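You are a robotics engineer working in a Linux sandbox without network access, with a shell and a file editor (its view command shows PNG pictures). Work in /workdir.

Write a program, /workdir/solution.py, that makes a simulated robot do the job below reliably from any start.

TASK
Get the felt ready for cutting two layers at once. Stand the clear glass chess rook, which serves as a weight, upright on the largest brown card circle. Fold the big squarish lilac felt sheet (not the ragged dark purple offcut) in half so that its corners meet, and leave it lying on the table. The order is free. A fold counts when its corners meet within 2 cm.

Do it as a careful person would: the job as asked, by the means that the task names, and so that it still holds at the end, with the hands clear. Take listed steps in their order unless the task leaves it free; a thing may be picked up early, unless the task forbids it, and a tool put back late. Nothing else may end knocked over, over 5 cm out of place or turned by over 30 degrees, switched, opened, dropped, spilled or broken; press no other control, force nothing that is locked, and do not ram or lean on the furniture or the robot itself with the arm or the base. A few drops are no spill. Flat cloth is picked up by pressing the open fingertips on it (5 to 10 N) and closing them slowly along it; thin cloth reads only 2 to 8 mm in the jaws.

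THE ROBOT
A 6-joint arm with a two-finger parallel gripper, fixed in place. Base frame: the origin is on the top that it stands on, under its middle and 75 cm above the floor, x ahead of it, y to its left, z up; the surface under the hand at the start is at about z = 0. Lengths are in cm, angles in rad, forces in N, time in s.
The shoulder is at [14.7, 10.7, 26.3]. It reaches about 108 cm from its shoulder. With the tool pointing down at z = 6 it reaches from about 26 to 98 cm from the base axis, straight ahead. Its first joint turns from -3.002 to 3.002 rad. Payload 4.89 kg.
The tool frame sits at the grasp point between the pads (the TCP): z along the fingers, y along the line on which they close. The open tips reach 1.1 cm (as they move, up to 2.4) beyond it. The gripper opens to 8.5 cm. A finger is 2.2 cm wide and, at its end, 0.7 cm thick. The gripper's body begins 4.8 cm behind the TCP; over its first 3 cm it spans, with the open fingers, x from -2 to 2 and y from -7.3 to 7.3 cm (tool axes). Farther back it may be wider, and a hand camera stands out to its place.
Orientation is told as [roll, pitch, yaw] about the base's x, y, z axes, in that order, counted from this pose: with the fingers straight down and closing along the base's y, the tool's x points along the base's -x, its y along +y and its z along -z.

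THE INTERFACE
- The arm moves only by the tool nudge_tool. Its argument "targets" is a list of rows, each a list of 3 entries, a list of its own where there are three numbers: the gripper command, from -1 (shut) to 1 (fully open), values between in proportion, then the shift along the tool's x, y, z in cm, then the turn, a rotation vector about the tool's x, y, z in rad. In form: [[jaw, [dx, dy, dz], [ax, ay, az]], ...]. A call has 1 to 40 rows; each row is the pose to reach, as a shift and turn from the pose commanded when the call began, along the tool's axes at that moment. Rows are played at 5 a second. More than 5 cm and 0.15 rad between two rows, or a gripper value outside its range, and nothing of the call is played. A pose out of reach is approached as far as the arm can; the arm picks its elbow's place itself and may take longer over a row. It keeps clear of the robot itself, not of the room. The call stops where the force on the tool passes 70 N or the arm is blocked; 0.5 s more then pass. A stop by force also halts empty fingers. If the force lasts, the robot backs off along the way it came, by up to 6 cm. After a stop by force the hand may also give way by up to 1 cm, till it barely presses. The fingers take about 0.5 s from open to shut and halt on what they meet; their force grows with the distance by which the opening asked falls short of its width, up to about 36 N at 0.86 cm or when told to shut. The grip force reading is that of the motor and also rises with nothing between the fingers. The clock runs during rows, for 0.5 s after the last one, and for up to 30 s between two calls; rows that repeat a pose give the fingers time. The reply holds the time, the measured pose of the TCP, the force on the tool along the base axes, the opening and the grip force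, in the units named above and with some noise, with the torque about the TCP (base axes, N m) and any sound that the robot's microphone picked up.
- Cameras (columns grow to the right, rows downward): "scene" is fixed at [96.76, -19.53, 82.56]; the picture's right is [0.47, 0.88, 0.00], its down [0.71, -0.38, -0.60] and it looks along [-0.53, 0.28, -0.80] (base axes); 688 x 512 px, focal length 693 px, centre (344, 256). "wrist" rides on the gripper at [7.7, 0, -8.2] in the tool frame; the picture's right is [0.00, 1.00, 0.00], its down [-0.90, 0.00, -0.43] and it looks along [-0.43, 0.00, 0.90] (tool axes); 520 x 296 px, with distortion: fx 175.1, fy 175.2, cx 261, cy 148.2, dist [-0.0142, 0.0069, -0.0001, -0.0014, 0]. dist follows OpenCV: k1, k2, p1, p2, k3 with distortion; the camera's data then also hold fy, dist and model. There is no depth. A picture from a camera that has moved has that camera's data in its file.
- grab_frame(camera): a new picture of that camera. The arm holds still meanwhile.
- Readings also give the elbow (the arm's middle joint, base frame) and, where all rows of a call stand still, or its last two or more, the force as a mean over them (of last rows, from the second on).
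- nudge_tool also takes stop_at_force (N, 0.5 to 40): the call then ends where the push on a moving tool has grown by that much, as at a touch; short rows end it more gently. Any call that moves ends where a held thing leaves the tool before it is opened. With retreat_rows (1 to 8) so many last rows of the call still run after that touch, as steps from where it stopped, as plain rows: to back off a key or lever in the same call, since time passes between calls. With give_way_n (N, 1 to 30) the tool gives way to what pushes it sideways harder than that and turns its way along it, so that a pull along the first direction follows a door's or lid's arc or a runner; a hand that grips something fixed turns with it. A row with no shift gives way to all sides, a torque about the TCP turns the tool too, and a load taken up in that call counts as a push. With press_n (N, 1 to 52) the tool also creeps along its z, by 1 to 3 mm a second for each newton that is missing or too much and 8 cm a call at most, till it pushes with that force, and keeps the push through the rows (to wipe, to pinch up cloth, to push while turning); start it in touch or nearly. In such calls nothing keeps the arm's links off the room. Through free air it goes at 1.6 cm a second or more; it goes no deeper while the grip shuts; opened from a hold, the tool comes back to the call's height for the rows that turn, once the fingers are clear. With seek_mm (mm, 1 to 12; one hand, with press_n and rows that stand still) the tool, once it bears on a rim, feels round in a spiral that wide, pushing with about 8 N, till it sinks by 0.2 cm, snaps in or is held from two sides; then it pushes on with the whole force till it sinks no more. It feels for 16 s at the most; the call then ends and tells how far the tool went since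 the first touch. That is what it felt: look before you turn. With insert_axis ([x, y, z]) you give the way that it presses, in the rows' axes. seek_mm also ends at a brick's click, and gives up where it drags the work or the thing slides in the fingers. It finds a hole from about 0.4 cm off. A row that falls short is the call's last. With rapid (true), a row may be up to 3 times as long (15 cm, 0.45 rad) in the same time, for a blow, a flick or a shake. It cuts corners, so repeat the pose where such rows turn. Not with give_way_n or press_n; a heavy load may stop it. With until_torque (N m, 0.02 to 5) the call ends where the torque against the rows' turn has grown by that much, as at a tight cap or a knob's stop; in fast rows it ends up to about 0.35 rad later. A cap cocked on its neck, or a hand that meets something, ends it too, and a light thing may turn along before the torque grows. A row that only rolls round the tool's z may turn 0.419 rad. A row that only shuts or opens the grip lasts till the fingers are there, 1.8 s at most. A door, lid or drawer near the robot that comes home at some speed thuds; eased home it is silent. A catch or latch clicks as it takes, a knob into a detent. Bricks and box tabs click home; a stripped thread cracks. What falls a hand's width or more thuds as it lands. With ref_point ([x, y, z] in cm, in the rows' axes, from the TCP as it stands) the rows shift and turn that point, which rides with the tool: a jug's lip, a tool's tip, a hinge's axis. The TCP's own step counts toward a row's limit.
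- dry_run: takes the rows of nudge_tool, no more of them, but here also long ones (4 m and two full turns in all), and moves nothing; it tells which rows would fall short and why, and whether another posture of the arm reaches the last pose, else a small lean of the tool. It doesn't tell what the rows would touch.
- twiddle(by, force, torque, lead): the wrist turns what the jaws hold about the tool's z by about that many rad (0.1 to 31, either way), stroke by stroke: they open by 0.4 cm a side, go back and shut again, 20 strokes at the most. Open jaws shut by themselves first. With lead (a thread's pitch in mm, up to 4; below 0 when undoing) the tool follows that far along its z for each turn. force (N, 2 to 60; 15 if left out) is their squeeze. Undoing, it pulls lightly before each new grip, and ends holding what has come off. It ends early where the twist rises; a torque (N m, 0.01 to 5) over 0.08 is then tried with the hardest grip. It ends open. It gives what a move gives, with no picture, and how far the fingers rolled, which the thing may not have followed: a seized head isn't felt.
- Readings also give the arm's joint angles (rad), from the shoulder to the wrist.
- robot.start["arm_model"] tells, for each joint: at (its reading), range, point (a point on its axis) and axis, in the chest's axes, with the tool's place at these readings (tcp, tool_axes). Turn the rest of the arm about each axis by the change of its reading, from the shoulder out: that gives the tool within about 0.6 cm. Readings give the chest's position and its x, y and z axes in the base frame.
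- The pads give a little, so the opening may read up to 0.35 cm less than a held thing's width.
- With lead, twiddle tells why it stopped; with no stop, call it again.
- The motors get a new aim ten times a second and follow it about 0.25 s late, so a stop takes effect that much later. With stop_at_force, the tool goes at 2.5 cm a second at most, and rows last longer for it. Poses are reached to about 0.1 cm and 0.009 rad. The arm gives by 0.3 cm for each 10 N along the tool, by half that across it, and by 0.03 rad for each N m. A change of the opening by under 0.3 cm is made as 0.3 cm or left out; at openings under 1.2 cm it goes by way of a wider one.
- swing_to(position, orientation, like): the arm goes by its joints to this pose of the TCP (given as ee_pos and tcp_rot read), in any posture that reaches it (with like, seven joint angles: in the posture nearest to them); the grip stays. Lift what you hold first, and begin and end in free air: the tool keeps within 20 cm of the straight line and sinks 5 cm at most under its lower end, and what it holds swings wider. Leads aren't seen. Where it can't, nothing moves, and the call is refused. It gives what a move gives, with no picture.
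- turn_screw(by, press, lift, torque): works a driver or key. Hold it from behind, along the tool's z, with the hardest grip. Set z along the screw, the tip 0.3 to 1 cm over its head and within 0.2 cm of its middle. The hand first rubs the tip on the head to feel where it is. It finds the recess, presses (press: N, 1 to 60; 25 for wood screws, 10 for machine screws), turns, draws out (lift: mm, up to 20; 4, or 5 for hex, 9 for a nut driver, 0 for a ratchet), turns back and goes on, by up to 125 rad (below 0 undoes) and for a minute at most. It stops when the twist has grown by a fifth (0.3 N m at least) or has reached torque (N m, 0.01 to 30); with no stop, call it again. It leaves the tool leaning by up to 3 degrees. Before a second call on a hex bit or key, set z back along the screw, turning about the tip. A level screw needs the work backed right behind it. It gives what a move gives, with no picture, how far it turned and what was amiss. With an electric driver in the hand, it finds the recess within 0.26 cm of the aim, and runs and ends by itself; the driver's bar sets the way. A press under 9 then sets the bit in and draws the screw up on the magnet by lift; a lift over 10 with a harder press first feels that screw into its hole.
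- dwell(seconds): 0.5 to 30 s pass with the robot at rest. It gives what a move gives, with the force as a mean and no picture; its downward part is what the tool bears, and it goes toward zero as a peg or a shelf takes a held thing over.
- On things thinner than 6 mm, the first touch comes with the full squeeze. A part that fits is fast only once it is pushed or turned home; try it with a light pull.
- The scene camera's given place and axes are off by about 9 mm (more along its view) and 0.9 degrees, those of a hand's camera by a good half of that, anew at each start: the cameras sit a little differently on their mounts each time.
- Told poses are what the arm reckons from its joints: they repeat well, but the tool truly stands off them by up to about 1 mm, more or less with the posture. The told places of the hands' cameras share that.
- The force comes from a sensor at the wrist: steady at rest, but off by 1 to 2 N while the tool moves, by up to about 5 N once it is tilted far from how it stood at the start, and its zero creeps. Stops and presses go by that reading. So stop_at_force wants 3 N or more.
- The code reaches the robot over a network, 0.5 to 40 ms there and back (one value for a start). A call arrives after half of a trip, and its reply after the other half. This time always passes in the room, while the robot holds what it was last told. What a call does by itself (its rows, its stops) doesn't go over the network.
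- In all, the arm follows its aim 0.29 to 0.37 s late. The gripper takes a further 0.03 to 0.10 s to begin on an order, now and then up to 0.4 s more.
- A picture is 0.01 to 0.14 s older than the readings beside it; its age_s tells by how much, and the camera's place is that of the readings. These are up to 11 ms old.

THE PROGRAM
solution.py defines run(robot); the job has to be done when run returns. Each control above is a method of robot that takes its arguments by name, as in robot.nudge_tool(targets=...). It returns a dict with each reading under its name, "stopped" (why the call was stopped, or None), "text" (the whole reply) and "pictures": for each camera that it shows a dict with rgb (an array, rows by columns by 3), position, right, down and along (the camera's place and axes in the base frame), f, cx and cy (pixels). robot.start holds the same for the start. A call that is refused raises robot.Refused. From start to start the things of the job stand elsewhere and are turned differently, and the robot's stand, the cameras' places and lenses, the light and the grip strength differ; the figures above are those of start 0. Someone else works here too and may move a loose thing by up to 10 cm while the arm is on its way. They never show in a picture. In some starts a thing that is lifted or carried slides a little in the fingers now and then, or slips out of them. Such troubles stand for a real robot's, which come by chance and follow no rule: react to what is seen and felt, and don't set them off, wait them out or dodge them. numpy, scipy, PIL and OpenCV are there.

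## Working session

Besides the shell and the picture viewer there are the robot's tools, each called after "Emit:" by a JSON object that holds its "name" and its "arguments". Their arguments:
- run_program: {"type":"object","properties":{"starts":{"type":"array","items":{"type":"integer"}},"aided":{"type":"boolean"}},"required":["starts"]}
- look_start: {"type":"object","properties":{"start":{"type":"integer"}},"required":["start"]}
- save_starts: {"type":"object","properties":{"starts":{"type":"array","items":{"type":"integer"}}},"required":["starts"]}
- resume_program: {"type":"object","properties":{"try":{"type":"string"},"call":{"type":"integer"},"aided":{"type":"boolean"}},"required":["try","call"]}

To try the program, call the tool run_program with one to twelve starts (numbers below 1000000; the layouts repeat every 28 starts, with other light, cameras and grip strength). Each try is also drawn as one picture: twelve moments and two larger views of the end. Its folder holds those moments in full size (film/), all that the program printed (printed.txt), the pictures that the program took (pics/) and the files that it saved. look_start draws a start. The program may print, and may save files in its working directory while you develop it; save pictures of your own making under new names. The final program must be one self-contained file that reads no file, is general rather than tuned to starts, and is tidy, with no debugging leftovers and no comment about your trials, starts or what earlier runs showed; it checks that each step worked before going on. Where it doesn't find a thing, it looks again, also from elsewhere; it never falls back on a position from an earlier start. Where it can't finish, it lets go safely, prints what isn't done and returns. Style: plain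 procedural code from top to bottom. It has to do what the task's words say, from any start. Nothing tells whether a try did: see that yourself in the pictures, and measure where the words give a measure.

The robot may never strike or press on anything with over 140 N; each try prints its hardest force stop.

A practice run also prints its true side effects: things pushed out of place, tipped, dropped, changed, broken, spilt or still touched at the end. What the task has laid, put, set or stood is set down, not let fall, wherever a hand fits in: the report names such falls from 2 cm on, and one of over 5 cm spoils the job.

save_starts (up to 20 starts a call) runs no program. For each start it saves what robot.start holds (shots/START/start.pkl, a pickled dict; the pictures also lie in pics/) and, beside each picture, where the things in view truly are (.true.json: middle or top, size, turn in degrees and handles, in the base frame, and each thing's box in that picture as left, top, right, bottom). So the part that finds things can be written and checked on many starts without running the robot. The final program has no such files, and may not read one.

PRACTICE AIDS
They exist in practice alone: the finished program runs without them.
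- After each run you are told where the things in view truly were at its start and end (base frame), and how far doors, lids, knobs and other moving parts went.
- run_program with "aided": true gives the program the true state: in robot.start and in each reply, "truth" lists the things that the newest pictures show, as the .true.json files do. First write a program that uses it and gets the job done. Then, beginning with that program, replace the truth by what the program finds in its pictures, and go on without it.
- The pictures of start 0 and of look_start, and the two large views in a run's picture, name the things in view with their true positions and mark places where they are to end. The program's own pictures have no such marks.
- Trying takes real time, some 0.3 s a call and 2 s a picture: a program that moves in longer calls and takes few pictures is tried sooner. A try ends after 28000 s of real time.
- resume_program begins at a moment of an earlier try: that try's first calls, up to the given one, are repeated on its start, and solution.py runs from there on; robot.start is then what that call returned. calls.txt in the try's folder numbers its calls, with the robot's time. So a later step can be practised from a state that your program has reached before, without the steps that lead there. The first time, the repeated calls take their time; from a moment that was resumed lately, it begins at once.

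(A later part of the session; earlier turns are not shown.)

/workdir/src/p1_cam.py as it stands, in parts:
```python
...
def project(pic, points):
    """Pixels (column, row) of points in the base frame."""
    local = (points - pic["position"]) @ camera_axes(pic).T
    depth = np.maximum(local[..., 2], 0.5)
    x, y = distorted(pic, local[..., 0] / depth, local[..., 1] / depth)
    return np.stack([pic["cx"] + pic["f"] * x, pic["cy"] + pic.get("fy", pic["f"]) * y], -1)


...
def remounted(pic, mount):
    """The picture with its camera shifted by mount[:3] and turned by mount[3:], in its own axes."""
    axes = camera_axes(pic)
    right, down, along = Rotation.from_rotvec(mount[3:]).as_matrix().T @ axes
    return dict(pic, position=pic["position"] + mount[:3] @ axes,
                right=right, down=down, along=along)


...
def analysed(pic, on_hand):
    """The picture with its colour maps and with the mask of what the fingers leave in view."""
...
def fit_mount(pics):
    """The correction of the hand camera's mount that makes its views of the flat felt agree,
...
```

Emit:
{"name": "run_program", "arguments": {"starts": [0,1,2,7,9,10], "aided": true}}

```text
start 0: the program ran to its end; ended at 107 s after 76 calls; force stops 0; side effects: none; picture: runs/013_start0/film.png
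truly, at the start (base frame, cm): glass chess rook middle [64.9, 7.8, 2.6], turned 97.0 degrees; large card circle middle [40.0, 0.0, 0.0], its own corners [[34.3, -5.7, 0.0], [45.7, -5.7, 0.0], [45.7, 5.7, 0.0], [34.3, 5.7, 0.0]], 100% lying open; lilac felt sheet middle [66.9, 0.9, 0.1], its own corners [[55.8, -8.5, 0.1], [77.4, -10.9, 0.2], [80.1, 10.0, 0.1], [53.6, 9.5, 0.1]], 100% lying open; craft table top [41.0, -30.8, 0.0], turned 0.0 degrees; pencil pot middle [46.5, -16.0, 4.5], turned 0.0 degrees; thread spool middle [55.5, -20.7, 2.4], turned 0.0 degrees; thread spool middle [57.7, -16.3, 2.4], turned 0.0 degrees; thread spool middle [60.5, -20.7, 2.4], turned 0.0 degrees; thread spool middle [62.7, -16.3, 2.4], turned 0.0 degrees; wooden spool tray middle [61.0, -18.5, 1.1], turned 2.0 degrees; thread spool middle [65.5, -20.7, 2.4], turned 0.0 degrees; framed magnet board middle [32.0, -24.5, 6.4], turned 0.0 degrees; brass pattern weight middle [38.1, -29.0, 0.5], turned 14.0 degrees; wooden stuffing stick middle [54.7, -41.5, 0.9], turned -18.0 degrees; button middle [71.3, -28.3, 0.9], turned 30.0 degrees; button middle [71.3, -30.7, 0.9], turned 60.0 degrees
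truly, at the end (base frame, cm): glass chess rook middle [40.1, 0.0, 2.5], turned 98.0 degrees; large card circle middle [40.0, 0.0, 0.0], its own corners [[34.3, -5.7, 0.0], [45.7, -5.7, 0.0], [45.7, 5.7, 0.0], [34.3, 5.7, 0.0]], 100% lying open; lilac felt sheet middle [61.4, 0.7, 1.0], its own corners [[57.2, -9.1, 0.1], [55.8, -10.3, 0.5], [54.6, 10.2, 0.3], [54.7, 8.9, 0.1]], 51% lying open; craft table top [41.0, -30.8, 0.0], turned 0.0 degrees; thread spool middle [57.7, -16.3, 2.4], turned 0.0 degrees; pencil pot middle [46.5, -16.0, 4.5], turned 0.0 degrees; thread spool middle [62.7, -16.3, 2.4], turned 0.0 degrees; wooden spool tray middle [61.0, -18.5, 1.1], turned 2.0 degrees; thread spool middle [55.5, -20.7, 2.4], turned 0.0 degrees; thread spool middle [60.5, -20.7, 2.4], turned 0.0 degrees; thread spool middle [65.5, -20.7, 2.4], turned 0.0 degrees; button tin lid middle [78.5, -18.0, 3.6], turned 0.0 degrees; button tin middle [78.5, -18.0, 1.9], turned 0.0 degrees; framed magnet board middle [32.0, -24.5, 6.4], turned 0.0 degrees; brass pattern weight middle [38.1, -29.0, 0.5], turned 14.0 degrees; button dish middle [72.0, -29.5, 1.2], turned 0.0 degrees
coarse [65.29816166  0.16294502]
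survey 13.2 [66.73, -3.03, 15.03] op 8.51 g 0.0  rook [64.9, 7.8, 2.6] card [40.0, 0.0]
grip 24.0 [64.86, 7.87, 4.58] op 2.05 g 32.9  rook [64.9, 7.8, 2.6] card [40.0, 0.0]
held 28.8 [40.04, 0.08, 6.0] op 2.05 g 32.6  rook [40.1, 0.0, 4.0] card [40.0, 0.0]
set 31.2 [40.02, 0.01, 4.52] op 2.05 g 32.4 stopped in row 9: the force on the tool changed by as much a rook [40.1, 0.0, 4.0] card [40.0, 0.0]
placed 37.0 [43.94, 5.04, 8.49] op 8.51 g 0.1  rook [40.1, 0.0, 2.5] card [40.0, 0.0]
pinch 51.7 [78.79, -0.44, 2.67] op 0.29 g 22.4  rook [40.1, 0.0, 2.5] card [40.0, 0.0]
fold0: B-A -0.9 -0.1 0.0 | C-D 2.2 2.0 0.1 | d 0.92 2.98 | mid 55.7 0.2 ang 7.6 top 4.3
   want da -0.25 db -1.15 best 1.35
fold1: B-A -2.0 -0.6 0.3 | C-D 0.0 1.6 0.2 | d 2.12 1.62 | mid 55.7 0.0 ang 7.6 top 3.6
   want da 1.25 db -0.35 best 1.37
fold2: B-A -1.6 -1.2 0.4 | C-D -0.4 1.2 0.2 | d 2.02 1.22 | mid 55.9 -0.1 ang 7.3 top 3.6
   want da 1.15 db 0.10 best 1.38
   random 1.07 0.06
fold3: B-A -1.6 -1.0 0.4 | C-D 0.1 1.3 0.2 | d 1.89 1.32 | mid 56.0 -0.1 ang 7.9 top 3.5

start 1: the program ran to its end; ended at 99 s after 76 calls; force stops 0; side effects: none; picture: runs/013_start1/film.png
truly, at the start (base frame, cm): glass chess rook middle [69.4, 5.5, 2.6], turned 1.0 degrees; large card circle middle [40.0, 0.0, 0.0], its own corners [[34.3, -5.7, 0.0], [45.7, -5.7, 0.0], [45.7, 5.7, 0.0], [34.3, 5.7, 0.0]], 100% lying open; lilac felt sheet middle [67.0, 1.0, 0.1], its own corners [[56.1, -8.6, 0.1], [77.7, -10.7, 0.2], [80.1, 10.2, 0.1], [53.7, 9.4, 0.1]], 100% lying open; craft table top [41.0, -30.8, 0.0], turned 0.0 degrees; pencil pot middle [46.5, -16.0, 4.5], turned 0.0 degrees; thread spool middle [57.7, -16.3, 2.4], turned 0.0 degrees; thread spool middle [62.7, -16.3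, 2.4], turned 0.0 degrees; thread spool middle [55.5, -20.7, 2.4], turned 0.0 degrees; wooden spool tray middle [61.0, -18.5, 1.1], turned 2.0 degrees; thread spool middle [60.5, -20.7, 2.4], turned 0.0 degrees; framed magnet board middle [32.0, -24.5, 6.4], turned 0.0 degrees; thread spool middle [65.5, -20.7, 2.4], turned 0.0 degrees; dome magnet middle [28.8, -26.1, 4.1], turned 0.0 degrees; brass pattern weight middle [38.1, -29.0, 0.5], turned 14.0 degrees; crystal magnet middle [26.1, -26.2, 2.8], turned 0.0 degrees
truly, at the end (base frame, cm): glass chess rook middle [40.0, 0.1, 2.5], turned 0.0 degrees; large card circle middle [40.0, 0.0, 0.0], its own corners [[34.3, -5.7, 0.0], [45.7, -5.7, 0.0], [45.7, 5.7, 0.0], [34.3, 5.7, 0.0]], 100% lying open; lilac felt sheet middle [61.6, 1.3, 1.0], its own corners [[56.7, -8.4, 0.1], [56.5, -9.7, 0.5], [55.3, 10.9, 0.3], [54.5, 9.6, 0.1]], 51% lying open; craft table top [41.0, -30.8, 0.0], turned 0.0 degrees; thread spool middle [57.7, -16.3, 2.4], turned 0.0 degrees; pencil pot middle [46.5, -16.0, 4.5], turned 0.0 degrees; thread spool middle [62.7, -16.3, 2.4], turned 0.0 degrees; wooden spool tray middle [61.0, -18.5, 1.1], turned 2.0 degrees; thread spool middle [55.5, -20.7, 2.4], turned 0.0 degrees; thread spool middle [60.5, -20.7, 2.4], turned 0.0 degrees; thread spool middle [65.5, -20.7, 2.4], turned 0.0 degrees; button tin lid middle [78.5, -18.0, 3.6], turned 0.0 degrees; button tin middle [78.5, -18.0, 1.9], turned 0.0 degrees; framed magnet board middle [32.0, -24.5, 6.4], turned 0.0 degrees; button middle [71.3, -28.3, 0.9], turned 30.0 degrees; brass pattern weight middle [38.1, -29.0, 0.5], turned 14.0 degrees
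coarse [66.03903636  2.19906203]
survey 12.6 [67.13, -2.15, 14.93] op 8.51 g 0.1  rook [69.4, 5.5, 2.6] card [40.0, 0.0]
grip 23.0 [69.38, 5.5, 4.53] op 1.99 g 32.5  rook [69.4, 5.5, 2.6] card [40.0, 0.0]
held 27.8 [40.04, 0.05, 5.86] op 1.99 g 32.4  rook [40.1, 0.1, 3.6] card [40.0, 0.0]
set 29.6 [39.96, 0.03, 4.87] op 1.99 g 32.3 stopped in row 6: the force on the tool changed by as much a rook [40.1, 0.1, 3.6] card [40.0, 0.0]
placed 34.7 [43.95, 5.04, 8.49] op 8.51 g 0.1  rook [40.0, 0.1, 2.5] card [40.0, 0.0]
pinch 47.0 [78.86, -0.18, 2.7] op 0.25 g 34.7  rook [40.0, 0.1, 2.5] card [40.0, 0.0]
fold0: B-A 1.8 -2.2 0.0 | C-D 1.6 0.3 0.1 | d 2.83 1.68 | mid 55.7 0.5 ang 6.3 top 4.4
   want da -1.70 db 0.80 best 1.42
fold1: B-A -1.1 -1.4 0.4 | C-D -0.2 1.0 0.2 | d 1.79 1.06 | mid 55.6 0.6 ang 7.0 top 3.5
   want da 0.75 db 0.20 best 1.36
fold2: B-A -0.3 -1.1 0.4 | C-D 1.4 1.2 0.3 | d 1.19 1.87 | mid 55.6 0.6 ang 7.0 top 3.3
   want da -0.30 db -0.25 best 1.36
   random -0.35 -0.5
fold3: B-A -0.4 -1.3 0.4 | C-D 1.0 1.2 0.2 | d 1.37 1.54 | mid 55.6 0.6 ang 7.0 top 3.3

start 2: the program ran to its end; ended at 112 s after 76 calls; force stops 0; side effects: none; picture: runs/013_start2/film.png
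truly, at the start (base frame, cm): glass chess rook middle [60.1, 6.4, 2.6], turned -29.0 degrees; large card circle middle [40.0, 0.0, 0.0], its own corners [[34.3, -5.7, 0.0], [45.7, -5.7, 0.0], [45.7, 5.7, 0.0], [34.3, 5.7, 0.0]], 100% lying open; lilac felt sheet middle [66.9, 0.8, 0.1], its own corners [[55.9, -8.7, 0.1], [77.5, -11.0, 0.2], [80.2, 9.9, 0.1], [53.7, 9.3, 0.1]], 100% lying open; craft table top [41.0, -30.8, 0.0], turned 0.0 degrees; pencil pot middle [46.5, -16.0, 4.5], turned 0.0 degrees; framed magnet board middle [32.0, -24.5, 6.4], turned 0.0 degrees; thread spool middle [55.5, -20.7, 2.4], turned 0.0 degrees; brass pattern weight middle [38.1, -29.0, 0.5], turned 14.0 degrees; thread spool middle [60.5, -20.7, 2.4], turned 0.0 degrees; thread spool middle [57.7, -16.3, 2.4], turned 0.0 degrees; wooden stuffing stick middle [54.7, -41.5, 0.9], turned -18.0 degrees; wooden spool tray middle [61.0, -18.5, 1.1], turned 2.0 degrees; thread spool middle [62.7, -16.3, 2.4], turned 0.0 degrees; thread spool middle [65.5, -20.7, 2.4], turned 0.0 degrees; small card circle middle [51.1, -45.4, 0.3], its own corners [[49.7, -46.8, 0.3], [52.5, -46.8, 0.3], [52.5, -44.1, 0.3], [49.7, -44.1, 0.3]], 100% lying open; medium card circle middle [45.7, -49.5, 0.3], its own corners [[43.5, -51.7, 0.3], [47.8, -51.7, 0.3], [47.8, -47.3, 0.3], [43.5, -47.3, 0.3]], 100% lying open
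truly, at the end (base frame, cm): glass chess rook middle [40.0, 0.0, 2.5], turned -29.0 degrees; large card circle middle [40.0, 0.0, 0.0], its own corners [[34.3, -5.7, 0.0], [45.7, -5.7, 0.0], [45.7, 5.7, 0.0], [34.3, 5.7, 0.0]], 100% lying open; lilac felt sheet middle [61.6, 0.9, 1.1], its own corners [[56.9, -8.8, 0.1], [56.1, -9.8, 1.0], [55.4, 10.6, 0.5], [54.6, 9.2, 0.1]], 51% lying open; craft table top [41.0, -30.8, 0.0], turned 0.0 degrees; thread spool middle [57.7, -16.3, 2.4], turned 0.0 degrees; pencil pot middle [46.5, -16.0, 4.5], turned 0.0 degrees; thread spool middle [62.7, -16.3, 2.4], turned 0.0 degrees; wooden spool tray middle [61.0, -18.5, 1.1], turned 2.0 degrees; thread spool middle [55.5, -20.7, 2.4], turned 0.0 degrees; thread spool middle [60.5, -20.7, 2.4], turned 0.0 degrees; thread spool middle [65.5, -20.7, 2.4], turned 0.0 degrees; button tin lid middle [78.5, -18.0, 3.6], turned 0.0 degrees; button tin middle [78.5, -18.0, 1.9], turned 0.0 degrees; button middle [71.3, -28.3, 0.9], turned 30.0 degrees; framed magnet board middle [32.0, -24.5, 6.4], turned 0.0 degrees; brass pattern weight middle [38.1, -29.0, 0.5], turned 14.0 degrees
coarse [68.76599428  0.84263554]
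survey 13.5 [66.29, -3.03, 15.03] op 8.51 g 0.1  rook [60.1, 6.4, 2.6] card [40.0, 0.0]
grip 23.1 [60.14, 6.4, 4.57] op 2.04 g 36.6  rook [60.1, 6.4, 2.6] card [40.0, 0.0]
held 27.1 [40.04, 0.02, 6.03] op 2.04 g 36.6  rook [40.0, 0.1, 4.0] card [40.0, 0.0]
set 29.3 [40.03, 0.0, 4.56] op 2.04 g 36.2 stopped in row 8: the force on the tool changed by as much a rook [40.0, 0.1, 4.0] card [40.0, 0.0]
placed 34.0 [44.01, 5.01, 8.53] op 8.51 g 0.1  rook [40.0, 0.0, 2.5] card [40.0, 0.0]
pinch 61.7 [78.79, -0.55, 2.71] op 0.37 g 4.8  rook [40.0, 0.0, 2.5] card [40.0, 0.0]
fold0: B-A 0.3 -0.9 0.0 | C-D 2.3 1.2 0.1 | d 0.98 2.58 | mid 55.8 0.2 ang 7.3 top 4.4
   want da -1.05 db -0.45 best 1.29
fold1: B-A -1.1 -1.6 1.0 | C-D -0.3 0.7 0.2 | d 2.17 0.83 | mid 55.8 0.2 ang 7.3 top 3.5
   want da 0.75 db 0.45 best 1.39
fold2: B-A -1.0 -0.9 1.1 | C-D 1.0 1.3 0.4 | d 1.74 1.66 | mid 55.8 0.2 ang 7.3 top 3.4
   want da 0.30 db -0.30 best 1.36
   random -0.38 -0.31
fold3: B-A -0.9 -0.9 0.9 | C-D 1.0 1.3 0.4 | d 1.57 1.66 | mid 55.8 0.2 ang 7.3 top 3.5

start 7: the program ran to its end; ended at 109 s after 76 calls; force stops 0; side effects: none; picture: runs/013_start7/film.png
truly, at the start (base frame, cm): glass chess rook middle [67.1, 8.1, 2.6], turned 145.0 degrees; large card circle middle [35.0, 0.0, 0.0], its own corners [[29.3, -5.7, 0.0], [40.7, -5.7, 0.0], [40.7, 5.7, 0.0], [29.3, 5.7, 0.0]], 100% lying open; lilac felt sheet middle [62.0, 0.9, 0.1], its own corners [[51.1, -8.8, 0.1], [72.7, -10.7, 0.2], [75.0, 10.2, 0.1], [48.6, 9.2, 0.1]], 100% lying open; craft table top [36.0, -30.8, 0.0], turned 0.0 degrees; thread spool middle [57.7, -16.3, 2.4], turned 0.0 degrees; thread spool middle [60.5, -20.7, 2.4], turned 0.0 degrees; thread spool middle [55.5, -20.7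, 2.4], turned 0.0 degrees; thread spool middle [52.7, -16.3, 2.4], turned 0.0 degrees; button tin lid middle [73.5, -18.0, 3.6], turned 0.0 degrees; wooden spool tray middle [56.0, -18.5, 1.1], turned 2.0 degrees; thread spool middle [50.5, -20.7, 2.4], turned 0.0 degrees; button tin middle [73.5, -18.0, 1.9], turned 0.0 degrees; button middle [66.3, -28.3, 0.9], turned 30.0 degrees; button dish middle [67.0, -29.5, 1.2], turned 0.0 degrees; button middle [68.4, -29.5, 0.9], turned 0.0 degrees; button middle [66.3, -30.7, 0.9], turned 60.0 degrees
truly, at the end (base frame, cm): large card circle middle [35.0, 0.0, 0.0], its own corners [[29.3, -5.7, 0.0], [40.7, -5.7, 0.0], [40.7, 5.7, 0.0], [29.3, 5.7, 0.0]], 100% lying open; lilac felt sheet middle [56.8, 0.8, 1.0], its own corners [[52.1, -8.9, 0.1], [52.2, -10.4, 0.7], [50.3, 10.1, 0.3], [49.4, 9.0, 0.1]], 52% lying open; craft table top [36.0, -30.8, 0.0], turned 0.0 degrees; thread spool middle [52.7, -16.3, 2.4], turned 0.0 degrees; pencil pot middle [41.5, -16.0, 4.5], turned 0.0 degrees; thread spool middle [57.7, -16.3, 2.4], turned 0.0 degrees; wooden spool tray middle [56.0, -18.5, 1.1], turned 2.0 degrees; thread spool middle [50.5, -20.7, 2.4], turned 0.0 degrees; thread spool middle [55.5, -20.7, 2.4], turned 0.0 degrees; thread spool middle [60.5, -20.7, 2.4], turned 0.0 degrees; button tin lid middle [73.5, -18.0, 3.6], turned 0.0 degrees; button tin middle [73.5, -18.0, 1.9], turned 0.0 degrees; button middle [66.3, -28.3, 0.9], turned 30.0 degrees; framed magnet board middle [27.0, -24.5, 6.4], turned 0.0 degrees; brass pattern weight middle [33.1, -29.0, 0.5], turned 14.0 degrees; button dish middle [67.0, -29.5, 1.2], turned 0.0 degrees
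coarse [61.82933716  1.02795803]
survey 12.8 [61.9, -2.1, 14.98] op 8.51 g 0.1  rook [67.1, 8.1, 2.6] card [35.0, 0.0]
grip 23.2 [67.15, 8.16, 4.49] op 2.05 g 20.6  rook [67.1, 8.1, 2.6] card [35.0, 0.0]
held 28.6 [34.97, -0.04, 5.98] op 2.05 g 20.9  rook [34.9, -0.1, 4.1] card [35.0, 0.0]
set 30.9 [35.0, -0.06, 4.43] op 2.05 g 21.1 stopped in row 8: the force on the tool changed by as much a rook [34.9, -0.1, 4.1] card [35.0, 0.0]
placed 36.7 [38.98, 5.0, 8.49] op 8.51 g 0.0  rook [34.9, 0.0, 2.5] card [35.0, 0.0]
pinch 55.0 [73.86, -0.33, 2.62] op 0.33 g 6.3  rook [34.9, 0.0, 2.5] card [35.0, 0.0]
fold0: B-A 1.3 -1.2 0.0 | C-D 3.1 1.1 0.1 | d 1.80 3.27 | mid 50.8 0.0 ang 8.6 top 4.3
   want da -2.05 db -0.40 best 1.29
fold1: B-A -1.0 -1.7 0.6 | C-D -0.3 0.8 0.1 | d 2.02 0.81 | mid 50.8 0.0 ang 8.6 top 3.6
   want da 0.65 db 0.50 best 1.43
fold2: B-A -0.7 -1.0 0.6 | C-D 1.4 1.4 0.2 | d 1.35 2.01 | mid 50.8 0.0 ang 8.6 top 3.3
   want da -0.15 db -0.35 best 1.47
   random 0.08 -0.26
fold3: B-A -0.1 -1.5 0.6 | C-D 1.1 1.0 0.2 | d 1.62 1.44 | mid 50.8 0.0 ang 8.6 top 3.4

start 9: the program ran to its end; ended at 104 s after 76 calls; force stops 0; side effects: none; picture: runs/013_start9/film.png
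truly, at the start (base frame, cm): glass chess rook middle [56.0, 4.7, 2.6], turned -135.0 degrees; large card circle middle [40.0, 0.0, 0.0], its own corners [[34.3, -5.7, 0.0], [45.7, -5.7, 0.0], [45.7, 5.7, 0.0], [34.3, 5.7, 0.0]], 100% lying open; lilac felt sheet middle [67.0, 1.0, 0.1], its own corners [[55.9, -8.5, 0.1], [77.5, -10.9, 0.2], [80.2, 10.0, 0.1], [53.7, 9.5, 0.1]], 100% lying open; craft table top [41.0, -30.8, 0.0], turned 0.0 degrees
truly, at the end (base frame, cm): glass chess rook middle [40.1, 0.1, 2.5], turned -133.0 degrees; large card circle middle [40.0, 0.0, 0.0], its own corners [[34.3, -5.7, 0.0], [45.7, -5.7, 0.0], [45.7, 5.7, 0.0], [34.3, 5.7, 0.0]], 100% lying open; lilac felt sheet middle [61.8, 1.4, 1.0], its own corners [[57.2, -8.6, 0.1], [55.8, -8.8, 0.6], [56.2, 11.7, 0.4], [54.7, 9.3, 0.1]], 51% lying open; craft table top [41.0, -30.8, 0.0], turned 0.0 degrees; thread spool middle [57.7, -16.3, 2.4], turned 0.0 degrees; pencil pot middle [46.5, -16.0, 4.5], turned 0.0 degrees; thread spool middle [62.7, -16.3, 2.4], turned 0.0 degrees; wooden spool tray middle [61.0, -18.5, 1.1], turned 2.0 degrees; thread spool middle [55.5, -20.7, 2.4], turned 0.0 degrees; thread spool middle [60.5, -20.7, 2.4], turned 0.0 degrees; thread spool middle [65.5, -20.7, 2.4], turned 0.0 degrees; button tin lid middle [78.5, -18.0, 3.6], turned 0.0 degrees; button tin middle [78.5, -18.0, 1.9], turned 0.0 degrees; button middle [71.3, -28.3, 0.9], turned 30.0 degrees; framed magnet board middle [32.0, -24.5, 6.4], turned 0.0 degrees; brass pattern weight middle [38.1, -29.0, 0.5], turned 14.0 degrees
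coarse [65.93143444 -0.42152464]
survey 13.7 [66.8, -2.7, 14.93] op 8.52 g 0.0  rook [56.0, 4.7, 2.6] card [40.0, 0.0]
grip 23.9 [55.95, 4.67, 4.51] op 2.04 g 25.3  rook [56.0, 4.7, 2.6] card [40.0, 0.0]
held 27.5 [40.08, -0.07, 6.04] op 2.04 g 25.4  rook [40.1, -0.1, 4.1] card [40.0, 0.0]
set 29.8 [40.07, 0.01, 4.46] op 2.04 g 24.8 stopped in row 9: the force on the tool changed by as much a rook [40.1, -0.1, 4.1] card [40.0, 0.0]
placed 35.8 [44.13, 5.04, 8.51] op 8.48 g 0.1  rook [40.1, 0.1, 2.5] card [40.0, 0.0]
pinch 52.9 [78.75, -0.43, 2.65] op 0.32 g 3.0  rook [40.1, 0.1, 2.5] card [40.0, 0.0]
fold0: B-A 0.6 -1.1 0.0 | C-D 2.5 1.4 0.1 | d 1.22 2.86 | mid 55.9 0.4 ang 7.3 top 4.3
   want da -1.35 db -0.50 best 1.39
fold1: B-A -1.2 -1.3 0.5 | C-D 0.2 1.2 0.2 | d 1.79 1.22 | mid 55.9 0.4 ang 7.3 top 3.6
   want da 0.65 db 0.05 best 1.43
fold2: B-A -1.4 -0.9 0.5 | C-D 0.3 1.4 0.2 | d 1.77 1.42 | mid 56.0 0.3 ang 7.9 top 3.5
   want da 0.80 db -0.20 best 1.38
   random 1.36 0.73
fold3: B-A -1.4 -0.0 0.5 | C-D 1.8 2.2 0.3 | d 1.50 2.85 | mid 56.0 0.4 ang 8.0 top 3.4

start 10: the program ran to its end; ended at 103 s after 76 calls; force stops 0; side effects: none; picture: runs/013_start10/film.png
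truly, at the start (base frame, cm): glass chess rook middle [57.4, 1.7, 2.6], turned -53.0 degrees; large card circle middle [40.0, 0.0, 0.0], its own corners [[34.3, -5.7, 0.0], [45.7, -5.7, 0.0], [45.7, 5.7, 0.0], [34.3, 5.7, 0.0]], 100% lying open; lilac felt sheet middle [67.0, 1.0, 0.1], its own corners [[56.0, -8.6, 0.1], [77.6, -10.7, 0.2], [80.1, 10.2, 0.1], [53.6, 9.3, 0.1]], 100% lying open; craft table top [41.0, -30.8, 0.0], turned 0.0 degrees; thread spool middle [55.5, -20.7, 2.4], turned 0.0 degrees; thread spool middle [60.5, -20.7, 2.4], turned 0.0 degrees; pencil pot middle [46.5, -16.0, 4.5], turned 0.0 degrees; thread spool middle [57.7, -16.3, 2.4], turned 0.0 degrees; thread spool middle [62.7, -16.3, 2.4], turned 0.0 degrees; thread spool middle [65.5, -20.7, 2.4], turned 0.0 degrees; wooden spool tray middle [61.0, -18.5, 1.1], turned 2.0 degrees; button middle [71.3, -28.3, 0.9], turned 30.0 degrees; framed magnet board middle [32.0, -24.5, 6.4], turned 0.0 degrees; button middle [71.3, -30.7, 0.9], turned 60.0 degrees; button dish middle [72.0, -29.5, 1.2], turned 0.0 degrees; wooden stuffing stick middle [54.7, -41.5, 0.9], turned -18.0 degrees
truly, at the end (base frame, cm): glass chess rook middle [40.0, 0.0, 2.5], turned -54.0 degrees; large card circle middle [40.0, 0.0, 0.0], its own corners [[34.3, -5.7, 0.0], [45.7, -5.7, 0.0], [45.7, 5.7, 0.0], [34.3, 5.7, 0.0]], 100% lying open; lilac felt sheet middle [61.3, 1.0, 1.0], its own corners [[56.9, -8.9, 0.1], [55.6, -9.7, 0.6], [55.1, 10.8, 0.3], [54.5, 9.1, 0.1]], 51% lying open; craft table top [41.0, -30.8, 0.0], turned 0.0 degrees; thread spool middle [57.7, -16.3, 2.4], turned 0.0 degrees; pencil pot middle [46.5, -16.0, 4.5], turned 0.0 degrees; thread spool middle [62.7, -16.3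, 2.4], turned 0.0 degrees; wooden spool tray middle [61.0, -18.5, 1.1], turned 2.0 degrees; thread spool middle [55.5, -20.7, 2.4], turned 0.0 degrees; thread spool middle [60.5, -20.7, 2.4], turned 0.0 degrees; thread spool middle [65.5, -20.7, 2.4], turned 0.0 degrees; button tin lid middle [78.5, -18.0, 3.6], turned 0.0 degrees; button tin middle [78.5, -18.0, 1.9], turned 0.0 degrees; button middle [71.3, -28.3, 0.9], turned 30.0 degrees; framed magnet board middle [32.0, -24.5, 6.4], turned 0.0 degrees; brass pattern weight middle [38.1, -29.0, 0.5], turned 14.0 degrees
truly, parts that move: presser foot lever turns from 0 (shut) to 60 (open) degrees: 0 at the start, 0 to 0 on the way, 0 at the end
coarse [66.45154363  1.66471563]
survey 13.2 [66.41, -1.83, 15.05] op 8.51 g 0.1  rook [57.4, 1.7, 2.6] card [40.0, 0.0]
grip 24.3 [57.4, 1.72, 4.49] op 2.0 g 41.2  rook [57.4, 1.7, 2.6] card [40.0, 0.0]
held 28.0 [40.03, 0.03, 5.85] op 2.0 g 40.6  rook [40.0, 0.0, 4.0] card [40.0, 0.0]
set 30.3 [40.06, 0.02, 4.45] op 2.0 g 40.7 stopped in row 9: the force on the tool changed by as much a rook [40.0, 0.0, 4.0] card [40.0, 0.0]
placed 35.9 [44.04, 5.0, 8.53] op 8.51 g 0.0  rook [40.0, 0.0, 2.5] card [40.0, 0.0]
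pinch 49.3 [78.87, -0.26, 2.67] op 0.22 g 43.5  rook [40.0, 0.0, 2.5] card [40.0, 0.0]
fold0: B-A 0.3 -0.6 0.1 | C-D 3.1 1.8 0.1 | d 0.65 3.56 | mid 55.8 0.1 ang 8.0 top 4.3
   want da -1.40 db -1.05 best 1.38
fold1: B-A -1.2 -1.6 0.4 | C-D -0.5 0.9 0.2 | d 2.01 1.02 | mid 55.7 0.1 ang 7.6 top 3.7
   want da 0.90 db 0.40 best 1.40
fold2: B-A -1.1 -0.8 0.6 | C-D 0.8 1.5 0.2 | d 1.47 1.72 | mid 55.7 0.1 ang 7.6 top 3.5
   want da 0.40 db -0.40 best 1.33
   random 0.41 -0.02
fold3: B-A -1.4 -0.6 0.5 | C-D 0.8 1.6 0.2 | d 1.61 1.81 | mid 55.7 0.1 ang 7.6 top 3.5
```

```bash
cd /workdir/dev; cat > ds.py <<'E'
import glob,pickle,time,os,sys
SRC=''.join(open(f).read() for f in sorted(glob.glob('/workdir/src/p*.py')))
exec(SRC)
np.set_printoptions(precision=2,suppress=True,linewidth=200)
def load(d):
    D=pickle.load(open(f'/workdir/runs/{d}/data.pkl','rb'))
    D=[(t,analysed(p,True),tr) for t,p,tr in D]
    m,res=fit_mount([p for t,p,tr in D if t=='survey'][:4])
    return [(t,remounted(p,m),tr) for t,p,tr in D],m,res
def runs(pat='01[3-9]'): return [f.split('/')[-2] for f in sorted(glob.glob(f'/workdir/runs/{pat}_*/data.pkl'))]
def sel(D,tag): return [p for t,p,tr in D if t==tag]
def tru(D,tag): return [tr for t,p,tr in D if t==tag][-1]
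E
cat > sh2.py <<'E'
from ds import *
rows=[]
for d,k in zip(runs(),(0,1,2,0,3,0)):
    D,m,res=load(d); print(d,m[:3],np.degrees(m[3:]),round(res,3))
    r=[]
    for p in sel(D,'fold%d'%k):
        im=p['rgb'][:,:,::-1].copy()
        for q,c in zip(project(p,np.array(tru(D,'fold%d'%k)['lilac felt sheet']['own_corners'])),((0,0,255),(0,255,0),(0,255,0),(0,0,255))): cv2.circle(im,tuple(np.round(q*16).astype(int).tolist()),80,c,1,cv2.LINE_AA,4)
        r.append(im[:230])
    rows.append(np.hstack(r))
cv2.imwrite('a.png',np.vstack(rows))
E
python3 sh2.py
```

```text
013_start0 [ 0.65  0.13 -1.14] [-0.34  0.87 -0.44] 0.039
013_start1 [-0.   -0.33  0.36] [-0.11  0.36 -0.04] 0.038
013_start10 [0.09 0.08 1.18] [-0.17 -0.1   0.26] 0.04
013_start2 [ 0.1  -0.08  0.89] [-0.45  1.12  0.42] 0.046
013_start7 [-0.    0.17 -1.2 ] [-0.12  0.31 -0.16] 0.056
013_start9 [0.16 0.08 0.89] [0.43 0.92 0.17] 0.045
```

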